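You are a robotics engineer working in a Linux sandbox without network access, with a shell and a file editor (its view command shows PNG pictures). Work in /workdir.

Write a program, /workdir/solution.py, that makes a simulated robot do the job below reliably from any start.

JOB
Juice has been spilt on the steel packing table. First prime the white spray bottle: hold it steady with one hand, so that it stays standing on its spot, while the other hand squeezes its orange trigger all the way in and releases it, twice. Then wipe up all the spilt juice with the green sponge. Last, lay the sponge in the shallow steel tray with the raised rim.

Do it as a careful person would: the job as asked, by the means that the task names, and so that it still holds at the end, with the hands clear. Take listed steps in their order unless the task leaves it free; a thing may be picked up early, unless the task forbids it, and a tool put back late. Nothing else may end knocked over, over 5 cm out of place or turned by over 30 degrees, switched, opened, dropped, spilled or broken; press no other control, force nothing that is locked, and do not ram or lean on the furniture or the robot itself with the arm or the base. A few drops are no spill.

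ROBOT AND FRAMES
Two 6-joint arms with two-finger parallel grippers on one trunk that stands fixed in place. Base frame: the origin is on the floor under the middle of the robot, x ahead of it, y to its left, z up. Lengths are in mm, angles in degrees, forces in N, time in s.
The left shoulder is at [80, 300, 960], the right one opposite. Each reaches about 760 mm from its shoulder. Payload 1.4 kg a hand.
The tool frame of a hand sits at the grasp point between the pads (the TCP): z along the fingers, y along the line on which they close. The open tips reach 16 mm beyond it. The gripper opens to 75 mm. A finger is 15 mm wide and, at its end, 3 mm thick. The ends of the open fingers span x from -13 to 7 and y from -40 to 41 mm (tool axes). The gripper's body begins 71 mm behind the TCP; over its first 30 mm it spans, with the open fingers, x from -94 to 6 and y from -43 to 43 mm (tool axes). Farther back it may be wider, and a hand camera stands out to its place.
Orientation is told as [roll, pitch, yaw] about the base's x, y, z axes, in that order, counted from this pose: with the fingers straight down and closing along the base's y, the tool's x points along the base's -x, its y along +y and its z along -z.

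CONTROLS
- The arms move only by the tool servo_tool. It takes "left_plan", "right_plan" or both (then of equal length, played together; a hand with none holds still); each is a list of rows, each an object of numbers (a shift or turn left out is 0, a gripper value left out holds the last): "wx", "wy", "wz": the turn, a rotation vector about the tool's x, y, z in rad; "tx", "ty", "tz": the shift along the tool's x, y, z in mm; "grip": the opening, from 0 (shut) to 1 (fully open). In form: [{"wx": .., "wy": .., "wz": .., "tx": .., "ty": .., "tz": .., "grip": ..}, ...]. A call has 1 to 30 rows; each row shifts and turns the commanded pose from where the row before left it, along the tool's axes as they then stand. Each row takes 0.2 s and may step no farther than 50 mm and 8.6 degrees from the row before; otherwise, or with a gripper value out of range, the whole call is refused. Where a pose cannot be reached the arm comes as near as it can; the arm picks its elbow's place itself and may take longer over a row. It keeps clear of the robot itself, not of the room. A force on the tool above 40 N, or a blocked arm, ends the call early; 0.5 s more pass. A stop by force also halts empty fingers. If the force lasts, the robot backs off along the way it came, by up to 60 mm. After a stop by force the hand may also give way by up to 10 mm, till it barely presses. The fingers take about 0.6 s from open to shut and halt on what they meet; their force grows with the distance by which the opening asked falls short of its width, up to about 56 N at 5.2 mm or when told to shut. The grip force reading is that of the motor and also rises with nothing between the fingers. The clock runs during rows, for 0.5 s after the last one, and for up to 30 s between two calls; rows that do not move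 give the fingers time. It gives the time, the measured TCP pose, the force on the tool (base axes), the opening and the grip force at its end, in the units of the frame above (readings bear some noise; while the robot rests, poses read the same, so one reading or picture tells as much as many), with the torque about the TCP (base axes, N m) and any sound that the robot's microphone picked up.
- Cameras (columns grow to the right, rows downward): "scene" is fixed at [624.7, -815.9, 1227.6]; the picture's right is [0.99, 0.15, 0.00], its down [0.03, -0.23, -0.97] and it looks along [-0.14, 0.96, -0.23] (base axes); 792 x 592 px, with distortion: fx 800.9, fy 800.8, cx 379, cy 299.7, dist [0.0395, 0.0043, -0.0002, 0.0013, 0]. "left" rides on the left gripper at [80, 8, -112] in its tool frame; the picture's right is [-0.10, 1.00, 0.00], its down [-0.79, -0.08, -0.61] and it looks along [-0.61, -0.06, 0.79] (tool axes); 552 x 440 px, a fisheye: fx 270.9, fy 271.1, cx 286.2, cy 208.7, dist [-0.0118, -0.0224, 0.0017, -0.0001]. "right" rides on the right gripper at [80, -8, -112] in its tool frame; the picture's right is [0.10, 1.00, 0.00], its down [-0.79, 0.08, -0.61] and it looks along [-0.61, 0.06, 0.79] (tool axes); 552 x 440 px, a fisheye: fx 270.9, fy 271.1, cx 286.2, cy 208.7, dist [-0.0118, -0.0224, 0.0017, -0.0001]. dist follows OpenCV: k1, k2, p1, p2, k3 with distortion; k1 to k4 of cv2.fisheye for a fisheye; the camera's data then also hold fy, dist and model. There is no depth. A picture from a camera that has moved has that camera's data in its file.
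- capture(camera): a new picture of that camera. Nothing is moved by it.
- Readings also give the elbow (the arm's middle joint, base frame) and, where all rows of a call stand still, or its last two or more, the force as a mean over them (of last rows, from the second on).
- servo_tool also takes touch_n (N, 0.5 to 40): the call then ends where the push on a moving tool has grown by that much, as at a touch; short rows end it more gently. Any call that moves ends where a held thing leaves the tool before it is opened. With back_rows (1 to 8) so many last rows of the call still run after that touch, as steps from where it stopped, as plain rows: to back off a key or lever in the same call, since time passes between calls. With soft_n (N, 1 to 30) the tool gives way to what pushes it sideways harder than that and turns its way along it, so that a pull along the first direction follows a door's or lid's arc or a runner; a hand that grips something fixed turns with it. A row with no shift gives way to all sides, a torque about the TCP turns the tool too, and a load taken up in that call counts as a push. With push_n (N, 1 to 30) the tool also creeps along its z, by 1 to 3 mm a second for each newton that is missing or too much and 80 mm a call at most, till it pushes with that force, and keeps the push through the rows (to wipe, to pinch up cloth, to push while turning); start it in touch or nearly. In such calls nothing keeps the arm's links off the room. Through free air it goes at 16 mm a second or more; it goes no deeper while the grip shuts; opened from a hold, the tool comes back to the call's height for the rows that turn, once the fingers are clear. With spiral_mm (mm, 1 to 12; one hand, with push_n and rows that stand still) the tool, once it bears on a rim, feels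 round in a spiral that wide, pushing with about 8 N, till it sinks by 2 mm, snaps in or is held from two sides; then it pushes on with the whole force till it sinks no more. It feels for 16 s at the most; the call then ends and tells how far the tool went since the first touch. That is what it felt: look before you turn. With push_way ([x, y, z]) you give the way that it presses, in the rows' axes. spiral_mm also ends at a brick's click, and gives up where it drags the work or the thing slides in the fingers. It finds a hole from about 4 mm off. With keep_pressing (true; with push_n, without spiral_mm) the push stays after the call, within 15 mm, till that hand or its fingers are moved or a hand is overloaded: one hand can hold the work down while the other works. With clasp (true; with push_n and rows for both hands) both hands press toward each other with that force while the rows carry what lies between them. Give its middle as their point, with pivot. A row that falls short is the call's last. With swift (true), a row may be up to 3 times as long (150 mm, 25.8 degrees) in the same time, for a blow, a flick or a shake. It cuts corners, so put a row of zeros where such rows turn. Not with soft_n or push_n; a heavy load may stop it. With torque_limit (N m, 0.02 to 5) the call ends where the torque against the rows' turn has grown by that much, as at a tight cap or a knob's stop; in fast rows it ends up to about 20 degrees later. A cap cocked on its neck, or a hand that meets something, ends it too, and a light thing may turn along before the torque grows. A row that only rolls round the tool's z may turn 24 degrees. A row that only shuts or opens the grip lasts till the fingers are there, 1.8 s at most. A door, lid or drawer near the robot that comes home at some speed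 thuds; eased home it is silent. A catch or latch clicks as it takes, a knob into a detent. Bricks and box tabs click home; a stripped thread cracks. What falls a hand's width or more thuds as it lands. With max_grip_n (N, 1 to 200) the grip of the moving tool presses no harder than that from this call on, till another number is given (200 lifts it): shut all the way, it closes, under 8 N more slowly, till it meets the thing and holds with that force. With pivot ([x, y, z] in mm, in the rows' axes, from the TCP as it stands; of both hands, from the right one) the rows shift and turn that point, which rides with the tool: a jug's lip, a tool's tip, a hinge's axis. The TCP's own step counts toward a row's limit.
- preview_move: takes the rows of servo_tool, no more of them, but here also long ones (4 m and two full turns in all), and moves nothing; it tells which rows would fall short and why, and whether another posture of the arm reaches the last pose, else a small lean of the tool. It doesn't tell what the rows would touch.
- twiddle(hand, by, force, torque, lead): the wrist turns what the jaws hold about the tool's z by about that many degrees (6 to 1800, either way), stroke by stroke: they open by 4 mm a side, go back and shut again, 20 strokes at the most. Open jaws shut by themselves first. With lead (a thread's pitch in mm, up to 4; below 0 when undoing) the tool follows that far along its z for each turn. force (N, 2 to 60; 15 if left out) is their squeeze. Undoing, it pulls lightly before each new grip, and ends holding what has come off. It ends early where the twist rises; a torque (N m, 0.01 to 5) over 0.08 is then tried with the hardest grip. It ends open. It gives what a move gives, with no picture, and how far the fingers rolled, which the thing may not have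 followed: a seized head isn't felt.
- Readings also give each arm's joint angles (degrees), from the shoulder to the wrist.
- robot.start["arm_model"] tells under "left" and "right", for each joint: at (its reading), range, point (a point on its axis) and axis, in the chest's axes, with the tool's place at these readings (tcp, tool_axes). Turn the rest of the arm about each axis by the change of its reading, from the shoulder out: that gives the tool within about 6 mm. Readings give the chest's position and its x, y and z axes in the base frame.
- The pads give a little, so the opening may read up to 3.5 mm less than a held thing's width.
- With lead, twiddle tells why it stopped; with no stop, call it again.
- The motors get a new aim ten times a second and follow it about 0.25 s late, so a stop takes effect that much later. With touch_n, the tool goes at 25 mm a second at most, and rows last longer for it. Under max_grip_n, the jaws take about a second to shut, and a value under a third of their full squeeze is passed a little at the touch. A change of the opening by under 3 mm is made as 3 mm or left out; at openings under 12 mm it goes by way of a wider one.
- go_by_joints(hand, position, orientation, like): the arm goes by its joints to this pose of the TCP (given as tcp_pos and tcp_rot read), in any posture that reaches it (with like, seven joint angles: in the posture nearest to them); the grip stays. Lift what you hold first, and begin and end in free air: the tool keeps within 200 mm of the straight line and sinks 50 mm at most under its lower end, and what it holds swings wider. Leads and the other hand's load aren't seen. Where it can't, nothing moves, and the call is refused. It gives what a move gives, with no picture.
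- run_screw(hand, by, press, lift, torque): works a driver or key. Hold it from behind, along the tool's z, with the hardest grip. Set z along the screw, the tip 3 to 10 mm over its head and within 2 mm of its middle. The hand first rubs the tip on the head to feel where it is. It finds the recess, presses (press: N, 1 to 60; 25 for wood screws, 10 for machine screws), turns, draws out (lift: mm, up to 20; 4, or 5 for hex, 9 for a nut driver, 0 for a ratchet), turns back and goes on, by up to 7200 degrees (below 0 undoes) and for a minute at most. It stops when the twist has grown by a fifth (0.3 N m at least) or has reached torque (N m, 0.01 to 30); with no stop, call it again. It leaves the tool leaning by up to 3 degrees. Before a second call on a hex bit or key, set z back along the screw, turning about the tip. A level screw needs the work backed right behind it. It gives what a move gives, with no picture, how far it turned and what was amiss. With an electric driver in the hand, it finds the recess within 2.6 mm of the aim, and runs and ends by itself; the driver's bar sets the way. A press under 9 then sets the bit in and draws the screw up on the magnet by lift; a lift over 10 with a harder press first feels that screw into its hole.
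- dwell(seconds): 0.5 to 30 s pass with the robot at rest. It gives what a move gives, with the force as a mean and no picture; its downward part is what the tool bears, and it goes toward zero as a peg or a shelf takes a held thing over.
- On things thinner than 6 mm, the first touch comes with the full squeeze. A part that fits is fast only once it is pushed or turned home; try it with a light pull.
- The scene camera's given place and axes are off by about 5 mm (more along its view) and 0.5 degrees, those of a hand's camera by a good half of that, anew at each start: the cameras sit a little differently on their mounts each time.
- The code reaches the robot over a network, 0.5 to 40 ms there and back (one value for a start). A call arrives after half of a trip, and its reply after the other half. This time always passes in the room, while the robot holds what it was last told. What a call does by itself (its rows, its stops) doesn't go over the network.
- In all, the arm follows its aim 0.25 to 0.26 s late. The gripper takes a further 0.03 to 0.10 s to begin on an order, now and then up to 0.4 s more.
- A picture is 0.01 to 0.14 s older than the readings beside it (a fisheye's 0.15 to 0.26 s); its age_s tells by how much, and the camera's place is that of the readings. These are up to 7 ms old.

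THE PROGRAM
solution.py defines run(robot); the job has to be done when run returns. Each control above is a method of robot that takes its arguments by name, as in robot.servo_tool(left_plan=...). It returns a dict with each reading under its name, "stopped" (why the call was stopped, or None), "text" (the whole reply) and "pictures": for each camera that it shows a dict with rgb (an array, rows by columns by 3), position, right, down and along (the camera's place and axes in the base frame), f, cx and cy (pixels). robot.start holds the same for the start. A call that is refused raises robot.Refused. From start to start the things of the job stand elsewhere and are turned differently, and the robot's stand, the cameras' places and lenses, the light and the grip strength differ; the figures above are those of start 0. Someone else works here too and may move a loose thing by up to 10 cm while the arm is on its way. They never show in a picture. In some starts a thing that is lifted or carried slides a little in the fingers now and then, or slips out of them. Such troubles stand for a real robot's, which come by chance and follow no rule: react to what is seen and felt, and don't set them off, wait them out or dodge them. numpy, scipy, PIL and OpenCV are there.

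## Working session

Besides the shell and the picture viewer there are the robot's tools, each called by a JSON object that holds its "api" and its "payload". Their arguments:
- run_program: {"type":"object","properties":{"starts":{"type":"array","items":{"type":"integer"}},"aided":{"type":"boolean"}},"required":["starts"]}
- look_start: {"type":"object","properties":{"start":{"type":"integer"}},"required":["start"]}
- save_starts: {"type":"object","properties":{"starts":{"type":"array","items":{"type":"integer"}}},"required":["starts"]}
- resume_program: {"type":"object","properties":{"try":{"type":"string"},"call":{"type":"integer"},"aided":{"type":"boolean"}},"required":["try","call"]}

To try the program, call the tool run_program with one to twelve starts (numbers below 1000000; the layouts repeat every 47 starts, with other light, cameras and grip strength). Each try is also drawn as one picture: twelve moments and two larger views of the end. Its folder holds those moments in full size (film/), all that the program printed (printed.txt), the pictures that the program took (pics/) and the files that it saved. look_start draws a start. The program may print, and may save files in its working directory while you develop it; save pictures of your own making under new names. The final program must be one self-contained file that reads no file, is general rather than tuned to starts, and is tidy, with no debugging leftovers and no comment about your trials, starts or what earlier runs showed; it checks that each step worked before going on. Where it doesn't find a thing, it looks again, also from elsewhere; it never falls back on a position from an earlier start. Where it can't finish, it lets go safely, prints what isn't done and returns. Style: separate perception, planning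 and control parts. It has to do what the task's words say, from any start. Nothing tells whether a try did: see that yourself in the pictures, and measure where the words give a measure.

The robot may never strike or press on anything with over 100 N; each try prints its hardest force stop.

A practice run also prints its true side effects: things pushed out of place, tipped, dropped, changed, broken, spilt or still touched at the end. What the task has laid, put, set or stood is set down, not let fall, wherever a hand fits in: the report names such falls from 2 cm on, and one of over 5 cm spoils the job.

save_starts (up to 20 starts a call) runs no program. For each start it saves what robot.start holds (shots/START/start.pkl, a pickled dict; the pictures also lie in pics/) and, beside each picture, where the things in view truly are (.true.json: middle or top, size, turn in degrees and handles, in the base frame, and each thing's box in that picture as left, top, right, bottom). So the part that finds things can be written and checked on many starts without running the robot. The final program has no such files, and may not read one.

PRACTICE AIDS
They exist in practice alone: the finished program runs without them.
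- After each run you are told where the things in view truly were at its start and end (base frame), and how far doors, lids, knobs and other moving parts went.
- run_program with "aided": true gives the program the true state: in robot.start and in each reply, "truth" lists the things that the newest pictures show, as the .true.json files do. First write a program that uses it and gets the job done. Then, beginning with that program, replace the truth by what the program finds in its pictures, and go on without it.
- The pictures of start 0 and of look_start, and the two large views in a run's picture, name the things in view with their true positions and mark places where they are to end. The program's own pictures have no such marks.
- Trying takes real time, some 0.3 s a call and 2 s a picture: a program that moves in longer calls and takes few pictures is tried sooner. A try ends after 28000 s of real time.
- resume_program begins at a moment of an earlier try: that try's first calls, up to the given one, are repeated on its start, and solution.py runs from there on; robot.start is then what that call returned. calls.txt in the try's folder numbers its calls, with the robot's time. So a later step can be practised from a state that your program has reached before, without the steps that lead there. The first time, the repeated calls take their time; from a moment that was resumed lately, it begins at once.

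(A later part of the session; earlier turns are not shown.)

```bash
cd /workdir && cat src/e_plan.py
```

```text
# =============================================================================
# PLANNING
# =============================================================================

PROHIBITIVE, HANDLING = 100.0, 8.0
STANDOFF = 85.0
ON_SPOT = 17.0
LANE_WIDTH = 45.0
SPONGE_GRIP = 33.0
VIA_LOW, VIA_HIGH = np.radians([-40, -25, 30, -75, 15, -100]), np.radians([60, 90, 150, 78, 165, 100])


class Setback(Exception):
    """A step cannot go on as things stand."""


class Field:
    """The distance from some parts, tabulated."""

    MARGIN = 80.0

    def __init__(self, parts, step):
        corners = np.vstack([part.corners for part in parts])
        self.low, self.step = corners.min(0) - self.MARGIN, step
        inside = np.zeros(((corners.max(0) + self.MARGIN - self.low) / step).astype(int), bool)
        for part in parts:
            first, last = ((limit - self.low) // step for limit in (part.corners.min(0), part.corners.max(0)))
            cells = lattice(*map(np.arange, first, last + 2))
            for face in part.faces:
                cells = cells[(self.low + cells * step) @ face[:3] + face[3] < 0.4 * step]
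            inside[tuple(cells.astype(int).T)] = True
        self.table = np.float32(ndimage.distance_transform_edt(~inside) * step)

    def __call__(self, frame, points):
        cells = (apply(inverse(frame), points) - self.low) / self.step
        near = ((cells > 0) & (cells < np.array(self.table.shape) - 1)).all(-1)
        distance = np.full(near.shape, self.MARGIN)
        distance[near] = ndimage.map_coordinates(self.table, cells[near].T, order=1)
        return distance


@lru_cache(maxsize=None)
def field(name):
    return Field(*{"bottle": (BOTTLE, 2.0), "head": (BOTTLE[3:5], 2.0), "trigger": (TRIGGER, 2.0),
                   "sponge": (SPONGE, 3.0), "sealer": (SEALER + SEALER_LINK, 3.0), "tray": (TRAY, 4.0)}[name])


def shortfall(value, least, ample):
    """A cost that grows from 0 at an ample value to 3 at the least, and is prohibitive below that."""
    lack = np.maximum(ample - value, 0) / (ample - least)
    return np.where(lack <= 1, 3 * lack ** 2, PROHIBITIVE + 10 * lack)


def ball_gap(first, second):
    """The least distance between two sets of balls, each a pair of centres (..., n, 3) and radii."""
    (a, radii_a), (b, radii_b) = first, second
    a, b = (np.broadcast_to(c, np.broadcast_shapes(a.shape[:-2], b.shape[:-2], (1,)) + c.shape[-2:]) for c in (a, b))
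    return np.array([(cdist(*pair) - radii_a[:, None] - radii_b).min() for pair in zip(a, b)])


def clear_of(name, balls, which=slice(None)):
    """How far some of the balls, given in a thing's frame, stay from it."""
    return (field(name)(pose(), balls[0][..., which, :]) - balls[1][which]).min(-1)


Load = namedtuple("Load", "name hand grasp opening")


class Scene:
    """The things on the table, the spill and the arms' joint offsets, as the planners take them."""

    def __init__(self, places, offsets, spill):
        self.places, self.offsets, self.spill = places, offsets, spill

    def without(self, name):
        return Scene({key: frame for key, frame in self.places.items() if key != name}, self.offsets, self.spill)

    def reach(self, hand, tools):
        """Joints for the poses, and a cost of their nearness to the arm's limits."""
        joints, spare, room = solve(hand, tools, self.offsets[hand])
        return joints, shortfall(spare, 4, 20) + shortfall(room, 2, 12)

    def clearance(self, balls, above_table=slice(None)):
        """How far sets of balls stay from the things, and some of them from the table."""
        centres, radii = balls
        distance = np.full(centres.shape[:-1], Field.MARGIN)
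        distance[..., above_table] = centres[..., above_table, 2] - TABLE_Z
        for name, frame in self.places.items():
            distance = np.minimum(distance, field(name)(frame, centres))
        return (distance - radii).min(-1)

    def arm_cost(self, hand, tools, opening):
        joints, cost = self.reach(hand, tools)
        return cost + shortfall(self.clearance(arm_balls(hand, joints, opening), BEHIND_FINGERS), 8, 25)

    def thing_cost(self, name, frames):
        return shortfall(self.without(name).clearance((apply(frames, SKIN[name]), 0), slice(0)), 5, 18)

    def load_cost(self, load, frames):
        """The cost of holding a load at each of the frames."""
        return (self.without(load.name).arm_cost(load.hand, frames @ load.grasp, load.opening)
                + self.thing_cost(load.name, frames))

    def from_spill(self, frames):
        return cdist(frames[:, :2, 3], self.spill[::5, :2]).min(1, initial=math.inf)


# ----- grasps on the bottle, in its frame -----

Grasps = namedtuple("Grasps", "tool width entry cost")


def some(grasps, which):
    return Grasps(*(values[which] for values in grasps))


def entry_cost(tools, opening):
    """A cost of how near the open hand comes to the bottle on its way in."""
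    sweep = [hand_balls(tools @ shift(z=-back), opening) for back in (0, 10, 25)]
    return (shortfall(clear_of("bottle", sweep[0], BEHIND_FINGERS), 7, 16)
            + shortfall(np.min([clear_of("bottle", balls, FINGERS) for balls in sweep], 0), 3, 7))


def overlap(tools, points):
    """How far the fingers' faces reach over the best covered of the points."""
    x, _, z = np.moveaxis((points - tools[:, None, :3, 3]) @ tools[:, :3, :3], -1, 0)
    return np.min([5 - x, FINGER_TIP - z, 0.69 * x - 0.72 * z + 12.3, 0.83 * x - 0.56 * z + 15], 0).max(1)


@lru_cache(maxsize=None)
def squeeze_grasps():
    """Pinches across trigger and neck, each attitude at the height and depth that suit it best."""
    side, skew, dip, roll = lattice((-1, 1), range(-21, 22, 7), range(-24, 25, 8), (0, 6, 12)).T
    axes = aim(90 * side + skew, dip, -side * roll)
    across = axes[:, :, 1] * np.sign(axes[:, :1, 1])
    front = across @ TRIGGER_KNEE + 7 * np.abs(across[:, 1])
    back = np.minimum(207 * across[:, 2] - COLLAR_RADIUS, 192 * across[:, 2] - NECK_RADIUS)
    tools, costs = [], []
    for height, depth in lattice(range(194, 211, 2), range(-8, 5, 3)):
        middle = np.array([15.0, 0.0, height])
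        tool = pose(axes, middle + across * ((front + back) / 2 - across @ middle)[:, None]) @ shift(z=depth)
        squeezed = hand_balls(shift(*-TRIGGER_STROKE / 2 * across.T) @ tool, front - back - TRIGGER_STROKE)
        headroom = [clear_of("head", balls, FINGERS) for balls in (hand_balls(tool, FULL_OPENING), squeezed)]
        tools.append(tool)
        costs.append(entry_cost(tool, FULL_OPENING) + shortfall(np.min(headroom, 0), 3, 9)
                     + shortfall(overlap(tool, lattice((42,), (0,), range(210, 225, 2))), 1, 8)
                     + shortfall(overlap(tool, lattice((-15,), (0,), range(188, 223, 2))), 4, 9))
    best = np.argmin(costs, 0), np.arange(len(axes))
    cost = np.array(costs)[best] + (skew / 11) ** 2 + (dip / 30) ** 2 + (roll / 18) ** 2
    return some(Grasps(np.array(tools)[best], front - back, np.full(len(cost), FULL_OPENING), cost), cost < PROHIBITIVE)


@lru_cache(maxsize=None)
def hold_grasps():
    """Grasps on the body, shoulder, neck or head; at a depth of 1 the bottle's axis is between the pads."""
    heights, depths = (60, 90, 105, 120, 135, 150, 165, NECK_HEIGHT, HEAD_HEIGHT), (0.15, 0.3, 0.5, 0.75, 1.0)
    azimuth, dip, level, depth = lattice(range(-180, 180, 10), range(-24, 61, 12), range(len(heights)), depths).T
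    height = np.take(heights, level.astype(int))
    on_head = height == HEAD_HEIGHT
    sections = np.array([HEAD_SECTION if z == HEAD_HEIGHT else bottle_section(z - 6, len(HEAD_SECTION)) for z in heights])
    rim = sections[level.astype(int)] @ (1, 1j, 0) * np.exp(-1j * np.radians(azimuth))[:, None]
    nearest = rim.real.min(1)
    tips = 14 + (1 - depth) * nearest
    rows, slip, contacts = np.arange(len(rim)), 0, []
    for side in (-1, 1):
        index = np.where(rim.real < tips[:, None] - 3, side * rim.imag, -np.inf).argmax(1)
        contacts.append((rim[rows, index], np.roll(rim, -1, 1)[rows, index] - rim[rows, index - 1]))
    (first, _), (second, _) = contacts
    skew = np.degrees(np.abs(np.angle((second - first) / 1j)))
    for contact, tangent in contacts:
        slant = np.degrees(np.abs(np.arcsin(np.cos(np.angle(tangent / (second - first))))))
        slip = np.maximum(slip, slant * (contact.real > tips - 8) * ~on_head)
    skew = np.where(on_head, 1.4 * np.abs(wrap(azimuth, 180)), skew)
    middle = (tips + 0.5j * (first + second).imag) * np.exp(1j * np.radians(azimuth))
    tool = pose(aim(azimuth, dip), stacked(middle.real, middle.imag, height - dip / 8)) @ shift(z=-FINGER_TIP)
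    width = np.where(on_head, np.ptp(HEAD_SECTION[:, 1]), (second - first).imag)
    shut, entry = hand_balls(tool, width), np.where(height == NECK_HEIGHT, 2 * COLLAR_RADIUS + 13, FULL_OPENING)
    spare = np.minimum(clear_of("trigger", shut, FINGERS), np.where(on_head, math.inf, clear_of("head", shut, FINGERS)))
    cost = (3 * shortfall(-skew, -29, 0) + shortfall(-slip, -22, -4) + shortfall(tips - nearest, 10, 30) + on_head
            + (dip / 60) ** 2 + entry_cost(tool, entry) + shortfall(spare, 4, 9))
    return some(Grasps(tool, width, entry, cost), cost < PROHIBITIVE)


def approach_cost(scene, hand, bottle, grasps, limit=PROHIBITIVE):
    """The cost of bringing the open hand to each of the grasps on a bottle that stands so; those that
    are over the limit for their reach alone are not looked into."""
    tools = bottle @ grasps.tool
    cost = scene.reach(hand, tools)[1]
    near = grasps.cost + cost < limit
    if near.any():
        cost[near] = np.max([scene.without("bottle").arm_cost(hand, tools[near] @ shift(z=-back), FULL_OPENING)
                             for back in (0, 30, STANDOFF)], 0)
    return grasps.cost + cost


def crowding_cost(holder_balls, hand, tools):
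    """A cost of how near a hand comes to the holding arm on its way in to each of the poses."""
    postures = [solve(hand, tools @ shift(z=-back))[0] for back in (0, 30, 70)]
    gaps = [ball_gap(holder_balls, arm_balls(hand, joints, FULL_OPENING)) for joints in postures]
    return 1.5 * shortfall(np.min(gaps, 0), 10, 26)


Priming = namedtuple("Priming", "cost stand holder hold squeeze", defaults=[None] * 4)


def plan_roles(scene, stand, limit, random):
    """The best hold for one hand and squeeze for the other with the bottle at stand, if under limit."""
    best, firm = Priming(limit), some(hold_grasps(), hold_grasps().cost < 3)
    for holder, squeezer in OTHER.items():
        roles = ((holder, firm), (squeezer, squeeze_grasps()))
        bounds = [approach_cost(scene, hand, stand, pool, 0).min() for hand, pool in roles]
        if sum(bounds) >= best.cost:
            continue
        pairs = np.add.outer(*(approach_cost(scene, hand, stand, pool, best.cost - bound)
                               for (hand, pool), bound in zip(roles, bounds[::-1])))
        cheap = np.argwhere(pairs < best.cost)
        if len(cheap):
            holds, squeezes = cheap[np.argsort(pairs[tuple(cheap.T)] + 2 * np.log(random.random(len(cheap))))[:600]].T
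            hold, squeeze = some(firm, holds), some(squeeze_grasps(), squeezes)
            balls = arm_balls(holder, solve(holder, stand @ hold.tool)[0], hold.width)
            cost = pairs[holds, squeezes] + crowding_cost(balls, squeezer, stand @ squeeze.tool)
            if cost.min() < best.cost:
                best = Priming(cost.min(), stand, holder, some(hold, cost.argmin()), some(squeeze, cost.argmin()))
    return best


def departure_cost(spot, stands):
    """A cost of the bottle's being turned on its spot, and a much higher one of its being off it."""
    turned, _, _, away = np.moveaxis(np.linalg.norm(stands - spot, axis=-2), -1, 0)
    return 2 * turned + np.interp(away, (0, 10, 45, 55, 300), (0, 1, 14, 24, 40))


def other_stands(scene, spot, x, y, yaws):
    """Poses of the bottle round its spot and where it now stands, with their costs, the cheapest first."""
    here = scene.places["bottle"]
    places = np.vstack([here[:3, 3], spot[:3, 3] + lattice(x, y, (0,))])
    stands = pose((spot @ upright(0, 0, 0, yaws))[:, None, :3, :3], places).reshape(-1, 4, 4)
    cost = (departure_cost(spot, stands) + [carry_height(here, stand) / 5 for stand in stands]
            + scene.thing_cost("bottle", stands) + shortfall(scene.from_spill(stands), 45, 60))
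    return [(cost[index], stands[index]) for index in np.argsort(cost) if cost[index] < PROHIBITIVE]


def plan_priming(scene, spot, random):
    """How to prime the bottle as it stands. Only if the two hands cannot both get at it well is it
    turned on its spot first, and only if that will not do either is it brought within their reach."""
    here = scene.places["bottle"]
    best = plan_roles(scene, here, 12, random)
    best = best if best.holder else plan_roles(scene, here, 25, random)
    least = best.cost + departure_cost(spot, here) - HANDLING if best.holder else PROHIBITIVE
    nearer = -np.r_[0:50:8, 60:220:20]
    patience = 40
    for cost, stand in other_stands(scene, spot, nearer, np.sign(spot[1, 3]) * nearer, range(-90, 91, 15)):
        if cost + 2 >= least or not patience:
            break
        plan = plan_roles(scene, stand, min(least - cost, 12), random)
        if plan.holder and max(gap(stand, here)) > 7:
            patience -= 1
            with suppress(Setback):
                plan_carry(scene, stand)
                best, least = plan, plan.cost + cost
    if not best.holder:
        raise Setback("no way was found for both hands to get at the bottle")
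    return best


def plan_squeeze(scene, hand, planned, holder_balls):
    """A squeeze near the planned one that suits where the bottle and the holding hand turn out to be."""
    bottle, pool = scene.places["bottle"], squeeze_grasps()
    cost = (approach_cost(scene, hand, bottle, pool) + crowding_cost(holder_balls, hand, bottle @ pool.tool)
            + np.linalg.norm((pool.tool - planned.tool)[:, :3, :3], axis=(1, 2)))
    if cost.min() >= PROHIBITIVE:
        raise Setback("the second hand cannot get at the trigger")
    return some(pool, cost.argmin())


def carry_height(start, goal):
    return 17.0 if gap(start, goal)[0] > 4 else 0.0


def plan_carry(scene, goal):
    """A hand and a grasp with which the bottle can be taken to goal. It is lifted only by its neck or
    head, since its tapering shoulder would slip from the fingers."""
    start = scene.places["bottle"]
    height = carry_height(start, goal)
    pool = some(hold_grasps(), hold_grasps().tool[:, 2, 3] > (NECK_HEIGHT - 8 if height else 100))
    costs = np.array([sum(approach_cost(scene, hand, end, pool) for end in (start, goal)) for hand in HANDS])
    costs += np.linalg.norm(pool.tool[:, :2, 3], axis=1) / 3
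    while costs.min() < PROHIBITIVE:
        which, index = np.unravel_index(costs.argmin(), costs.shape)
        with suppress(Setback):
            find_carry(scene, Load("bottle", HANDS[which], *some(pool, index)[:2]), start, goal, height)
            return HANDS[which], some(pool, index)
        costs[which, pool.tool[:, :3, 2] @ pool.tool[index, :3, 2] > 0.92] = PROHIBITIVE
    raise Setback("no hand can take the bottle there")


def plan_return(scene, spot):
    """A pose on the bottle's spot that it can be taken to."""
    for _, stand in other_stands(scene, spot, (-8, 0, 8), (-8, 0, 8), (-8, 0, 8)):
        with suppress(Setback):
            if max(gap(stand, spot)) < ON_SPOT - 5 and plan_carry(scene, stand):
                return stand
    raise Setback("no hand can take the bottle back")


# ----- the sponge -----

def put_cost(scene, load, frames):
    """The cost of lowering a load to each of the frames and letting go, or of taking it from there."""
    opened = load._replace(opening=FULL_OPENING)
    return np.max([scene.load_cost(opened, shift(z=height) @ frames) for height in (0, 35, 70)], 0)


def cheapest(cost, frames):
    return cost.min(initial=PROHIBITIVE), list(frames[np.argsort(cost)[:1]])


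def headings(hand, point):
    """Yaws of the sponge that a hand may manage at a point."""
    return bearing(point[:2] - (TURRET_X, SIDE[hand] * TURRET_Y)) + np.arange(-60, 61, 10)


def plan_strokes(wet, scene, load):
    """The cost of taking the sponge sideways over the wet points, lane by lane, and its poses on the way.
    Lanes are cut short where something is in the way; each point should get well under the sponge."""
    choices = [(PROHIBITIVE, [])]
    for yaw, aside in lattice(headings(load.hand, wet.mean(0)), (-20, 0, 20)):
        frame = upright(*wet.mean(0), yaw)
        spots = apply(inverse(frame), wet[::1 + len(wet) // 500])[:, :2]
        (near, right), (far, left) = spots.min(0) - (8, 16), spots.max(0) + (8, 16)
        borders = np.linspace(near, far, math.ceil((far - near) / LANE_WIDTH) + 1)
        path, costs = [], []
        for index, lane in enumerate((borders[1:] + borders[:-1]) / 2 + aside):
            stops = stacked(lane, np.linspace(right, left, 19)[::(-1) ** index])
            cost = scene.load_cost(load, frame @ shift(*stops.T))
            runs = ndimage.label(cost < PROHIBITIVE)[0]
            if runs.any():
                longest = runs == np.bincount(runs)[1:].argmax() + 1
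                path += list(stops[longest])
                costs += list(cost[longest])
        if path:
            cover = (SPONGE_SIZE[:2] / 2 - np.abs(spots[:, None] - path)).min(2).max(1)
            cost = np.mean(costs) + abs(aside) / 10 + (np.clip(24 - cover.min(), 0, 30) / 5) ** 2 + 40 * np.mean(cover < 8)
            choices.append((cost, list(frame @ shift(*np.transpose(path)))))
    return min(choices, key=lambda choice: choice[0])


def plan_laying(scene, load):
    """The cost of laying the sponge in the tray, and the pose for it there."""
    tray = scene.places["tray"]
    x, y, yaw = lattice(np.arange(-30, 31, 10), np.arange(-20, 21, 10), headings(load.hand, tray[:3, 3])).T
    frames = tray @ upright(x, y, TRAY_FLOOR, yaw - bearing(tray[:3, 0]))
    cost = put_cost(scene, load, frames) + (x ** 2 + y ** 2) / 15 ** 2
    return cheapest(cost, frames)


def sponge_grasp(end, dip, back):
    """A grasp across the sponge, with the fingertips well above the table."""
    axes = aim(0, dip)
    return upright(0, 0, 0, end) @ pose(axes, (-back, 0, 8 - (axes @ (5, 0, FINGER_TIP))[2]))


def plan_rest(table, scene, load):
    """The cost of putting the sponge aside, and a pose for it on the table's known part (a hull) that is
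    off the spill and from which a hand can take it to the tray."""
    middle = scene.spill.mean(0)
    x, y, yaw = lattice(*[middle[axis] + np.arange(-160, 161, 20) for axis in (0, 1)], headings(load.hand, middle)).T
    frames = upright(x, y, TABLE_Z, yaw)
    inside = -(stacked(x, y, 1) @ table.equations.T).max(1)
    cost = shortfall(inside, 20, 40) + shortfall(scene.from_spill(frames), 65, 80) + scene.from_spill(frames) / 30
    frames, cost = frames[cost < PROHIBITIVE], cost[cost < PROHIBITIVE]
    cost += put_cost(scene, load, frames)
    frames, cost = frames[cost < PROHIBITIVE], cost[cost < PROHIBITIVE]
    onward = np.full(len(frames), 40.0)
    for next_load in (Load("sponge", hand, sponge_grasp(0, 45, 3), SPONGE_GRIP) for hand in HANDS):
        onward = np.minimum(onward, plan_laying(scene, next_load)[0] + put_cost(scene, next_load, frames))
    return cheapest(cost + onward, frames)


def poses_for(use, scene, load):
    """The sponge's poses for a use, which is one of the planners above."""
    cost, frames = use(scene, load)
    if cost >= PROHIBITIVE:
        raise Setback("there is no room for the sponge")
    return frames


def plan_sponge_grasp(scene, use, height):
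    """The hand and grasp that serve best for taking the sponge, carrying it at height and using it."""
    start, choices = scene.places["sponge"], []
    for hand in HANDS:
        for end, dip, back in lattice((0, 180), (41, 45, 50, 57, 65), (3, 13, 23)):
            load = Load("sponge", hand, sponge_grasp(end, dip, back), SPONGE_GRIP)
            tools = shift(z=[0, 35, 70]) @ start @ load.grasp
            cost = scene.without("sponge").arm_cost(hand, tools, FULL_OPENING).max()
            if cost < PROHIBITIVE:
                more, frames = use(scene, load)
                choices.append((cost + more + (back / 12) ** 2 + ((dip - 60) / 15) ** 2, load, frames))
    for cost, load, frames in sorted(choices, key=lambda choice: choice[0]):
        with suppress(Setback):
            if cost < PROHIBITIVE and find_carry(scene, load, start, frames[0], height):
                return load
    raise Setback("no hand can take the sponge to where it is needed")


# ----- ways through free air -----

def find_way(scene, hand, start, goal, other_arm, random):
    """Tool poses that lead from the joints start to the joints goal, clear of all."""
    def margin(joints):
        balls = arm_balls(hand, joints, FULL_OPENING)
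        return np.minimum(scene.clearance(balls), ball_gap(balls, other_arm))

    def leg(first, second):
        return np.linspace(first, second, 2 + int(np.abs(second - first).max() / math.radians(2.5)))[1:]

    def passable(joints):
        away = cdist(forward(hand, joints)[0][:, :3, 3], forward(hand, ends)[0][:, :3, 3])
        return (margin(joints) > np.minimum(28, (at_ends - 3 + 0.08 * away).min(1))).all()

    ends = np.array([start, goal])
    at_ends = margin(ends)
    for attempt in range(400 if at_ends[1] > 4 else 0):
        detour = random.normal(0, 1, (2, 6)) * math.radians(1.5 * math.sqrt(attempt))
        stops = np.linspace(start, goal, 4)[1:3] + detour * 0.5 + detour[::-1] * 0.5 * (attempt % 2)
        stops = [start, *np.clip(stops, np.minimum(VIA_LOW, ends.min(0)), np.maximum(VIA_HIGH, ends.max(0))), goal]
        joints = np.vstack([leg(*pair) for pair in zip(stops, stops[1:])])
        if passable(joints[::5]) and passable(joints):
            return list(forward(hand, joints)[0])
    raise Setback(f"the {hand} hand has no clear way")


def find_carry(scene, load, start, goal, height):
    """Poses of a load that lead from start to goal at a height above the table, clear of all."""
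    ends = np.array([(*end[:2, 3], bearing(start[:3, 0]) + bearing((inverse(start) @ end)[:3, 0])) for end in (start, goal)])
    line = np.linspace(*ends, 2 + int(np.linalg.norm(ends[1] - ends[0]) / 12))
    around = lattice(*map(np.arange, ends.min(0) - (75, 75, 45), ends.max(0) + (80, 80, 50), [15] * 3))
    for stations in (line, np.vstack([line, around])):
        frames = upright(*stations.T[:2], TABLE_Z + height, stations[:, 2])
        cost = scene.reach(load.hand, frames @ load.grasp)[1]
        cost[cost < PROHIBITIVE] = scene.load_cost(load, frames[cost < PROHIBITIVE])
        cost[[0, len(line) - 1]] = np.minimum(cost[[0, len(line) - 1]], 6)
        if cost.max() < cost[[0, len(line) - 1]].max() + 1 and stations is line:
            return list(frames)
    free = np.flatnonzero(cost < PROHIBITIVE)
    first, second = free[cKDTree(stations[free]).query_pairs(27, output_type="ndarray").T]
    effort = (1 + np.linalg.norm(stations[first] - stations[second], axis=1)) * (1 + cost[first] + cost[second])
    total, before = dijkstra(csr_matrix((effort, (first, second)), (len(cost),) * 2), False, 0, True)
    way = [len(line) - 1]
    if np.isinf(total[way[0]]):
        raise Setback(f"there is no clear way for the {load.name}")
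    while way[0]:
        way.insert(0, before[way[0]])
    return list(frames[way])
```

```bash
cd /workdir && cat src/d_find.py src/f_control.py
```

```text
# ----- finding the things anywhere on the table -----

def table_grid(step, height=0.0):
    """Points (rows along y, columns along x) that cover the part of the table within reach."""
    x, y = np.meshgrid(np.arange(*WORK_X, step), np.arange(*WORK_Y, step))
    return np.dstack([x, y, np.full(x.shape, TABLE_Z + height)])


def colour_at(view, colour, points):
    """How much of a colour the picture has at points in space; nan where it does not show them."""
    pixels = view.project(points)
    return np.where(view.shows(pixels), sample(view.colours[colour], pixels), np.nan)


def peaks(score, apart, least, count):
    """Row and column of the highest local maxima of a map."""
    found = np.argwhere((score == ndimage.maximum_filter(score, 2 * apart + 1)) & (score > least))
    return [tuple(cell) for cell in found[np.argsort(-score[tuple(found.T)])[:count]]]


def rough_poses(view, parts, spot, yaws, shifts):
    """For each yaw, the shift from spot at which the outline best divides the colours: (merit, pose)."""
    colours = np.array([part.colour for part in parts])
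    margin = 2.5 * np.linalg.norm(spot + shifts - view.eye, axis=1)[:, None, None] / view.focal[0]
    result = []
    for yaw in yaws:
        frame = upright(*spot, yaw)
        points, outward, owner = outline(parts, apply(inverse(frame), view.eye), 6.0)
        merit = 0
        for colour in np.unique(colours[owner]):
            own = colours[owner] == colour
            inner, outer = (colour_at(view, colour, apply(frame, points[own] + side * outward[own]) + shifts[:, None])
                            for side in (-margin, margin))
            merit += np.nan_to_num(np.clip((inner - outer) / 0.2, -0.3, 1), nan=0.3).sum(1) / math.sqrt(own.sum())
        result.append((merit.max(), shift(*shifts[merit.argmax()]) @ frame))
    return result


def refined(view, parts, rough, count, screens):
    """The fits that start from the best rough poses."""
    starts = [frame for _, frame in sorted(rough, key=lambda entry: -entry[0])[:count]]
    return [fit(view, parts, frame, doubt_about(view, frame), screens=screens) for frame in starts]


def fit_near(view, parts, guess, screens):
    """The fit of a shape that is within a centimetre or so of the guess."""
    colours = np.array([part.colour for part in parts])
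    points, outward, owner = outline(parts, apply(inverse(guess), view.eye), 4.0)
    points, outward = apply(guess, points), outward @ guess[:3, :3].T
    sight = points.mean(0) - view.eye
    margin = max(1.3, 1.5 * np.linalg.norm(sight) / view.focal[0])
    across, steps = unit(np.cross(sight, UP)), np.arange(-14, 15, 2)
    shifts = lattice(steps, steps, np.arange(-12, 13, 4)) @ np.array([across, unit(np.cross(across, sight)), unit(sight)])
    inner, outer = (view.project((points + side * outward)[:, None] + shifts) for side in (-margin, margin))
    merit = np.where(view.shows(outer), np.minimum(contrast(view, colours[owner], inner, outer) / 0.2, 1), 0.4)
    start = shift(*shifts[np.argmax(merit.mean(0) - (shifts ** 2).sum(1) / 60 ** 2)]) @ guess
    doubt = doubt_about(view, start, (4, 4, 0, 0, 0, 5), (4, 0.25))
    first = np.clip(4 * view.focal[0] / np.linalg.norm(sight), 4, 9)
    return fit(view, parts, start, doubt, np.geomspace(first, 2, 7).round(), screens)


def bottle_rating(sighting):
    return math.sqrt(sighting.share(WHITE_PARTS, 70) * sighting.share(ORANGE_PARTS, 18))


def search_bottle(view, screens):
    """Looks for the bearings of an orange collar on a white neck, then along them for the whole outline."""
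    angles = np.radians(bearing(view.frame[:3, 2]) + np.arange(-70, 70, 0.25))
    sights = np.column_stack([np.cos(angles), np.sin(angles), 0 * angles])
    ranges = np.geomspace(110, 800, 70)
    foot = np.r_[view.eye[:2], TABLE_Z]
    grid, across = foot + ranges[:, None, None] * sights, np.cross(sights, UP)

    def orange(side, height):
        return np.nan_to_num(np.clip(colour_at(view, "orange", grid + side * across + height * UP), 0, 0.7))

    collar = np.max([orange(-7, height) + orange(7, height) for height in (211, 220, 229)], 0) / 2
    beside = np.minimum(orange(-26, 216), orange(26, 216))
    below = np.mean([orange(0, height) for height in (190, 160, 125)], 0)
    rough = []
    for index, in peaks(ndimage.gaussian_filter(collar - 0.5 * beside - below, 2.0).max(0), 12, 0.08, 5):
        shifts = lattice(ranges - 350, (-5, 0, 5), (-4, 4)) @ np.array([sights[index], across[index], UP])
        rough += rough_poses(view, BOTTLE, foot + 350 * sights[index], range(0, 360, 20), shifts)
    return refined(view, BOTTLE, rough, 10, screens)


def search_by_colour(parts, height, yaws, span, view, screens):
    """Looks for a shape round the largest patches of its colour at that height above the table."""
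    grid = table_grid(5.0, height)
    patch = ndimage.gaussian_filter((colour_at(view, parts[0].colour, grid) > 0.2).astype(float), 6.0)
    steps = np.arange(-span, span + 1, 6)
    rough = [entry for cell in peaks(patch, 16, 0.2, 2)
             for entry in rough_poses(view, parts, grid[cell] - height * UP, yaws, lattice(steps, steps, (0,)))]
    return refined(view, parts, rough, 3, screens)


Shape = namedtuple("Shape", "parts search rating")
SHAPES = {
    "bottle": Shape(BOTTLE, search_bottle, bottle_rating),
    "sponge": Shape(SPONGE, partial(search_by_colour, SPONGE, 20, range(0, 180, 15), 12),
                    lambda sighting: sighting.share(least=50) ** 2),
    "sealer": Shape(SEALER, partial(search_by_colour, SEALER, 40, range(0, 360, 90), 150),
                    lambda sighting: 1.1 * sighting.share(least=120)),
}


def tray_support(view, frame):
    """How well the picture's edges run all round the rim and the foot of the wall of a tray at frame,
    and not over its smooth floor."""
    outward = TRAY_RIM_OUTWARD @ frame[:3, :3].T

    def edges(first, last, depth):
        points = apply(frame, TRAY_RIM) - depth * UP + np.arange(first, last + 1, 2)[:, None, None, None] * outward
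        across, along = (colour_at(view, "light", points + 1.5 * way) - colour_at(view, "light", points - 1.5 * way)
                         for way in (outward, np.cross(outward, UP)))
        agreement = (across ** 2 - along ** 2) / (across ** 2 + along ** 2 + 0.025 ** 2)
        return np.nan_to_num(agreement, nan=0.05).mean((0, 2))

    wall = (2 * edges(-9, 7, 0) + edges(-20, -10, 16)) / 3
    return np.sqrt(np.maximum(wall, 0)).mean() ** 2 - 0.5 * edges(-48, -34, 19)[1::2].mean()


def tray_guesses(view):
    """The poses of the tray at which its rim lies best along the picture's edges."""
    step = 2.0
    grid = table_grid(step, TRAY_SIZE[2])
    along_y, along_x = np.nan_to_num(np.gradient(colour_at(view, "light", grid)))
    grain = (along_x + 1j * along_y) ** 2
    grain /= np.abs(grain) + 0.012 ** 2
    guesses = []
    for yaw in range(0, 180, 4):
        spin = np.exp(1j * math.radians(yaw))
        points, outward = (line.reshape(-1, 3) @ (spin, 1j * spin, 0) for line in (TRAY_RIM, TRAY_RIM_OUTWARD))
        pattern = np.zeros((141, 141), complex)
        for out in range(-8, 7, 2):
            cells = (points + out * outward) / step + (70.5 + 70.5j)
            np.add.at(pattern, (cells.imag.astype(int), cells.real.astype(int)), outward ** 2 / 8 / len(points))
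        match = sum(cv2.filter2D(np.float32(half(grain)), -1, np.float32(half(pattern))) for half in (np.real, np.imag))
        guesses += [upright(*grid[cell][:2], TABLE_Z, yaw) for cell in peaks(match, 5, 0.1, 4)]
    return guesses


def climb(merit, frame):
    """The upright pose near frame where merit is highest."""
    steps = np.vstack([np.zeros(3), np.eye(3), -np.eye(3)])
    for x, y, yaw in (size * steps.T for size in (4, 4, 4, 2, 2, 1)):
        frame = max(frame @ upright(x, y, 0, yaw / 2), key=merit)
    return frame


def search_tray(views):
    """The likeliest pose of the tray and its support; the picture that shows it best counts the most."""
    def merit(frame):
        return np.linalg.norm([max(tray_support(view, frame), 0) for view in views])

    guesses = [frame for view in views for frame in sorted(tray_guesses(view), key=partial(tray_support, view))[-3:]]
    frame = max((climb(merit, guess) for guess in guesses), key=merit, default=pose())
    return frame, max(tray_support(view, frame) for view in views)


def search_spill(view):
    """The points of the largest orange patch that has bare steel all round it."""
    grid = table_grid(2.0)
    orange, light = colour_at(view, "orange", grid), colour_at(view, "light", grid)
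    patches = ndimage.label(orange > 0.28)[0]
    sizes = np.bincount(patches.ravel())[1:]
    for label in np.argsort(-sizes)[:(sizes > 100).sum()] + 1:
        patch = patches == label
        away = ndimage.distance_transform_edt(~patch)
        ring = (away > 3) & (away < 8)
        steel = (np.abs(orange[ring]) < 0.22) & (np.abs(light[ring] - np.median(light[patch]) + 0.25) < 0.45)
        if steel.mean() > 0.85 and 0.33 < np.median(orange[patch]) < 0.7:
            return grid[patch]
    return np.zeros((0, 3))


def juice_near(view, spill, screens):
    """The points on or near the spill where the picture shows juice, and which of the spill's it shows.
    Drops and smears are told by being yellower than the steel round them."""
    covered = view.hidden.copy()
    for part, frame in screens:
        cv2.fillConvexPoly(covered, cv2.convexHull(view.project(apply(frame, part.corners)).astype(np.int32)), 1)
    covered = cv2.dilate(covered, np.ones((11, 11), np.uint8))
    grid = table_grid(2.0)
    shown, shown_spill = (sample(covered, view.project(points), cv2.INTER_NEAREST, 1) == 0 for points in (grid, spill))
    orange, yellow = (sample(view.colours[colour], view.project(grid)) for colour in ("orange", "yellow"))
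    rise = ndimage.gaussian_filter(yellow, 0.7) - ndimage.median_filter(yellow, 17)
    points = grid[shown & ((orange > 0.33) | (rise > 0.036))]
    return points[cKDTree(spill).query(points)[0] < 12], shown_spill


# ----- keeping track of the arms and the things -----

class Estimate:
    """A Kalman filter over what the motors' readings miss (joint offsets, and a slip of the hand that
    changes with posture) and over the places of the things (x, y, yaw)."""

    OFFSETS = {"left": slice(0, 6), "right": slice(6, 12)}
    SLIP = {"left": slice(12, 18), "right": slice(18, 24)}
    PLACE = {"bottle": slice(24, 27), "sponge": slice(27, 30), "sealer": slice(30, 33), "tray": slice(33, 36)}
    SLIP_SPREAD = np.repeat([3.5, math.radians(0.4)], 3)

    def __init__(self):
        self.state, self.covariance = np.zeros(36), np.eye(36)
        self.known, self.last_look = set(), {}
        for hand in HANDS:
            rest = solve(hand, pose(FINGERS_DOWN, (310, SIDE[hand] * TURRET_Y, 900)))[0]
            drift = slope(lambda offsets: forward(hand, rest + offsets)[0][:3, 3], np.zeros(6))
            information = np.diag(np.radians([1.5, 8, 2, 8, 6, 3]) ** -2.0) + drift.T @ drift / 4.0 ** 2
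            self.state[self.OFFSETS[hand]] = np.radians([0, 0.5, 0.5, 0, 0, 0])
            self.covariance[self.OFFSETS[hand], self.OFFSETS[hand]] = np.linalg.inv(information)
            self.covariance[self.SLIP[hand], self.SLIP[hand]] = np.diag(self.SLIP_SPREAD ** 2)

    def offsets(self, hand):
        return self.state[self.OFFSETS[hand]]

    def tool(self, hand, joints, state=None):
        """The true pose of a hand whose motors read joints."""
        state = self.state if state is None else state
        return nudged(forward(hand, joints + state[self.OFFSETS[hand]])[0], state[self.SLIP[hand]])

    def reading(self, hand, tool):
        """The joints that the motors read when the hand truly is at tool."""
        return solve(hand, nudged(tool, -self.state[self.SLIP[hand]]))[0] - self.offsets(hand)

    def place(self, name, state=None):
        x, y, yaw = (self.state if state is None else state)[self.PLACE[name]]
        return upright(x, y, TABLE_Z, yaw)

    def put(self, name, frame, spread=(50.0, 50.0, 30.0)):
        """Forgets where a thing was, and takes it to be near frame."""
        own = self.PLACE[name]
        self.state[own] = *frame[:2, 3], bearing(frame[:3, 0])
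        self.covariance[own, :] = self.covariance[:, own] = 0
        self.covariance[own, own] = np.diag(np.square(spread))
        self.known.add(name)

    def move(self, name, frame, spread):
        """Takes a thing to have been moved to frame, give or take spread (mm and degrees)."""
        own = self.PLACE[name]
        self.state[own] = *frame[:2, 3], bearing(frame[:3, 0])
        self.covariance[own, own] += spread ** 2 * np.eye(3)

    def update(self, misfit, noise, gate=math.inf):
        """Takes in that misfit(state) is zero, unless that is more than gate deviations from what is known."""
        value, rate = misfit(self.state), slope(misfit, self.state)
        weight = np.linalg.inv(rate @ self.covariance @ rate.T + noise)
        if value @ weight @ value > gate ** 2:
            return False
        gain = self.covariance @ rate.T @ weight
        self.state -= gain @ value
        self.covariance -= gain @ rate @ self.covariance
        self.covariance = (self.covariance + self.covariance.T) / 2
        return True

    def orient(self, hand, joints, view):
        """Takes in the straight edges of a new picture."""
        slip = self.SLIP[hand]
        kept = math.exp(-np.linalg.norm(joints - self.last_look.get(hand, joints)))
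        self.state[slip] *= kept
        self.covariance[slip, :] *= kept
        self.covariance[:, slip] *= kept
        self.covariance[slip, slip] += np.diag((1.02 - kept ** 2) * self.SLIP_SPREAD ** 2)
        self.last_look[hand] = joints
        rate = slope(lambda state: difference(view.camera(state), view.frame)[3:], self.state)
        doubt = np.degrees(np.sqrt(np.diag(rate @ self.covariance @ rate.T)))
        vector, information = square_up(view, np.clip(1.5 * doubt, 0.7, 4.0))
        noise = np.linalg.inv(information + np.eye(3)) + math.radians(0.15) ** 2 * np.eye(3)
        self.update(lambda state: difference(view.camera(state), view.frame)[3:] - vector, noise, 6.0)
        view.frame = view.camera()

    def observe(self, name, view, sighting):
        """Takes in a sighting of a thing; tells whether the thing stood where it was thought to."""
        seen = inverse(view.frame) @ sighting.frame
        if name == "sponge" and gap(self.place(name), sighting.frame)[1] > 90:
            seen = seen @ upright(0, 0, 0, 180)
        sight = np.r_[0.01 * (sighting.frame[:3, 3] - view.eye), 0, 0, 0]
        noise = 4 * sighting.covariance + np.outer(sight, sight) + np.diag([0.3, 0.3, 0.3, 0.003, 0.003, 0.01]) ** 2

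        def misfit(state):
            return difference(self.place(name, state), view.camera(state) @ seen)

        stayed = name in self.known and self.update(misfit, noise, 5.0)
        if not stayed:
            self.put(name, view.frame @ seen)
            self.update(misfit, noise)
        view.frame = view.camera()
        return stayed


class Eyes:
    """Takes pictures with the hands' cameras and feeds what they show to the estimate."""

    FAIR, GOOD = 0.48, 0.58

    def __init__(self, arms):
        self.arms, self.estimate = arms, arms.estimate
        self.mounts = {hand: [] for hand in HANDS}
        self.spill = np.zeros((0, 3))

    def look(self, hand):
        arms, joints = self.arms, self.arms.joints(hand)
        picture = arms.robot.capture(camera=hand)["pictures"][hand]
        if len(self.mounts[hand]) < 3 and arms.opening(hand) > FULL_OPENING - 1:
            self.mounts[hand].append(camera_mount(picture, arms.read_pose(hand)))
        view = View(picture)
        given = (inverse(arms.read_pose(hand)) @ view.frame, 0.4)
        mount = max(self.mounts[hand] + [given], key=lambda entry: entry[1])[0]
        view.camera = lambda state=None: self.estimate.tool(hand, joints, state) @ mount
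        view.frame = view.camera()
        for arm in HANDS:
            centres, radii = arms.balls(arm)
            view.hide(centres, radii + (3 if arm == hand else 8))
        self.estimate.orient(hand, joints, view)
        return view

    def screens(self, name):
        """The parts, with their poses, of all that may hide a thing."""
        return [(part, self.estimate.place(other)) for other in sorted(self.estimate.known - {name})
                for part in (TRAY if other == "tray" else SHAPES[other].parts)]

    def juice(self, views):
        """The points where the pictures show juice, and those of the spill that they do not show."""
        wet, shown = zip(*(juice_near(view, self.spill, self.screens("spill")) for view in views))
        LOG("inspect", [len(j) for j in wet], [round(s.mean(), 2) for s in shown], (~np.any(shown, 0)).sum())
        return np.vstack([*wet, self.spill[~np.any(shown, 0)]])

    def track(self, name, view):
        """Looks for a thing where it is thought to be; tells whether it is there."""
        shape, guess = SHAPES[name], self.estimate.place(name)
        sighting = fit_near(view, shape.parts, guess, self.screens(name))
        LOG("track", name, round(sighting.share(least=50), 2), sighting.shown.sum(), difference(sighting.frame, guess) * [1, 1, 1, 57, 57, 57])
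        return sighting.share(least=50) > self.FAIR and self.estimate.observe(name, view, sighting)

    def find(self, name, views):
        """Looks for a thing anywhere in the pictures; tells whether it was found."""
        for view in views:
            view.frame = view.camera()
        return {"tray": self.find_tray, "spill": self.find_spill}.get(name, partial(self.find_shape, name))(views)

    def find_tray(self, views):
        frame, support = search_tray(views)
        LOG("tray", support, frame[:2, 3], bearing(frame[:3, 0]))
        if support > 0.3:
            self.estimate.put("tray", frame)
        return support > 0.3

    def find_spill(self, views):
        for points in sorted(map(search_spill, views), key=len, reverse=True):
            if len(points) and all(np.mean(colour_at(view, "orange", points) < 0.2) < 0.4 for view in views):
                self.spill = points
                LOG("spill", len(points), points.min(0), points.max(0))
                return True
        return False

    def find_shape(self, name, views):
        shape, screens = SHAPES[name], self.screens(name)
        choices = []
        for view in views:
            for found in sorted(shape.search(view, screens), key=shape.rating)[-4:]:
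                sightings = [found if other is view else
                             fit(other, shape.parts, found.frame,
                                 9 * found.covariance + doubt_about(other, found.frame, (2, 2, 0, 0, 0, 3)), screens=screens)
                             for other in views]
                choices.append(sorted(zip(map(shape.rating, sightings), views, sightings), key=lambda entry: -entry[0]))
        best = max(choices, key=lambda choice: sum(entry[0] for entry in choice), default=[])
        good = [entry for entry in best if entry[0] > self.GOOD]
        LOG("find", name, [round(entry[0], 2) for entry in best])
        for _, view, sighting in good:
            self.estimate.observe(name, view, sighting)
        return bool(good)


# =============================================================================
# CONTROL
# =============================================================================

class Arms:
    """Moves the hands to true poses, going by the readings and the estimate of their errors."""

    # How far each joint's aim has to lead before the joint overcomes its friction.
    SLACK = np.radians([0.15, 0.7, 0.45, 0.35, 0.2, 0.15])
    # The elbow is never aimed quite straight, from where it might fold the wrong way.
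    LEAST_ELBOW = FOREARM_CRANK + math.radians(11)

    def __init__(self, robot):
        self.robot, self.readings, self.estimate = robot, dict(robot.start), Estimate()
        self.aim, self.lead = {}, {}
        for hand in HANDS:
            self.start_over(hand)

    def start_over(self, hand):
        """At the start and after a stop, the motors aim at the pose that they read."""
        self.aim[hand], self.lead[hand] = solve(hand, self.read_pose(hand))[0], np.zeros(6)

    def joints(self, hand):
        return np.radians(np.delete(self.readings[hand + "_joint angles"], 2))

    def read_pose(self, hand):
        rotation = Rotation.from_euler("xyz", self.readings[hand + "_tcp_rot"], degrees=True).as_matrix()
        return pose(rotation @ FINGERS_DOWN, self.readings[hand + "_tcp_pos"])

    def tool(self, hand):
        return self.estimate.tool(hand, self.joints(hand))

    def opening(self, hand):
        return self.readings[hand + "_width"]

    def grip_force(self, hand):
        return self.readings[hand + "_finger_force"]

    def holds(self, hand):
        return self.grip_force(hand) > 2.5 and self.opening(hand) > 12

    def balls(self, hand):
        joints = self.joints(hand) + self.estimate.offsets(hand)
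        centres, radii = arm_balls(hand, joints, self.opening(hand))
        return apply(self.tool(hand) @ inverse(forward(hand, joints)[0]), centres), radii

    def strain(self, hand):
        """How far the aim has run ahead of joints that are laden or blocked."""
        return self.aim[hand] - self.lead[hand] - self.joints(hand)

    def servo(self, hand, path, openings=None, **options):
        """Steps through rows of joint readings, taking up the slack; tells whether it got to the last."""
        joints, lead, slack = self.joints(hand), self.lead[hand], self.SLACK.copy()
        slack[1] *= np.linalg.norm(self.tool(hand)[:2, 3] - (TURRET_X, SIDE[hand] * TURRET_Y)) / 650
        aims, strain = [self.aim[hand]], self.strain(hand)
        for before, after in zip([joints, *path], path):
            lead = np.clip(lead + 3 * (after - before), -slack, slack)
            ahead = after + lead + strain
            ahead += max(self.LEAST_ELBOW - ahead[2], 0) * np.array([0, -0.49, 1, -0.51, 0, 0])
            aims.append(np.clip(ahead, JOINT_LOW, JOINT_HIGH))
        poses = forward(hand, aims)[0]
        rows = [dict(zip(("tx", "ty", "tz", "wx", "wy", "wz"), difference(inverse(before) @ after, pose()).tolist()))
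                for before, after in zip(poses, poses[1:])]
        for row, opening in zip(rows, [] if openings is None else openings):
            row["grip"] = float(np.clip(opening / FULL_OPENING, 0, 1))
        for first in range(0, len(rows), 30):
            reply = self.robot.servo_tool(**{hand + "_plan": rows[first:first + 30]}, **options)
            self.readings.update(reply)
            if reply["stopped"] or "out of reach" in reply["text"]:
                LOG("servo stop", hand, reply["stopped"], [l for l in reply["text"].split("\n") if "reach" in l])
                self.start_over(hand)
                return False
        self.aim[hand], self.lead[hand] = aims[-1], lead
        return True

    def follow(self, hand, tools, step=24.0):
        """Moves along true poses by step mm a row at most, and comes to rest; tells whether nothing stopped it."""
        corners = np.array([self.joints(hand)] + [self.estimate.reading(hand, tool) for tool in tools])
        poses = forward(hand, corners)[0]
        rows = np.r_[0, np.cumsum([np.max(np.divide(gap(*pair), (step, step / 5))) + 1e-6
                                   for pair in zip(poses, poses[1:])])]
        marks = np.interp(np.linspace(0, rows[-1], math.ceil(rows[-1]) + 1)[1:-1], rows, range(len(rows)))
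        path = [solve(hand, between(poses[int(mark)], poses[int(mark) + 1], mark % 1))[0] for mark in marks]
        return self.servo(hand, path + [corners[-1]] * 2)

    def by_wrist(self, hand, point):
        """The pose nearest to a point that the wrist, which sticks the least, gets to alone."""
        here = self.tool(hand)
        joints = solve(hand, here)[0]
        rate = slope(lambda q: forward(hand, q)[0][:3, 3], joints)[:, 3:5]
        change = np.r_[0, 0, 0, np.linalg.lstsq(rate, point - here[:3, 3], rcond=None)[0], 0]
        return forward(hand, joints + change)[0] @ inverse(forward(hand, joints)[0]) @ here

    def settle(self, hand, tool):
        """Moves straight to a true pose and makes up for what the soft joints fall short, an empty
        hand's last millimetres by the wrist. Tells whether it got there."""
        laden, moved, made_up = self.holds(hand), True, 0.0
        for tolerance in np.linspace(1, 2, 8):
            here = self.tool(hand)
            error = (inverse(here) @ tool)[:3, 3]
            depth, aside = abs(error[2]), math.hypot(*error[:2])
            if max(depth / 2.2, aside / (3 if laden else 10), gap(here, tool)[1] / 3.5) > tolerance:
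                target = tool
            elif aside > tolerance and not laden:
                target = self.by_wrist(hand, tool[:3, 3])
            else:
                break
            moved = self.follow(hand, [target], 10)
            made_up += gap(self.tool(hand), tool)[0]
            if not moved or made_up > 50:
                break
        arrived = moved and gap(self.tool(hand), tool)[0] < (14 if laden else 6)
        if not arrived and not laden:
            self.relax(hand)
        return arrived

    def relax(self, hand, down=0.0):
        """Takes the strain off an arm, and lowers its hand by down."""
        self.follow(hand, [shift(z=-down) @ self.estimate.tool(hand, self.joints(hand) - self.strain(hand))], 6)

    def nudge(self, hand, vector, step=12.0):
        """Shifts a hand's aim; against something firm, that changes how hard it presses."""
        return self.follow(hand, [shift(*vector) @ self.tool(hand)], step)

    def grip(self, hand, opening, force=200):
        self.servo(hand, [self.joints(hand)] * 2, [opening] * 2, max_grip_n=force)
        return self.opening(hand)

    def open_to(self, hand, opening):
        if abs(self.opening(hand) - opening) > 3:
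            self.grip(hand, opening)
```

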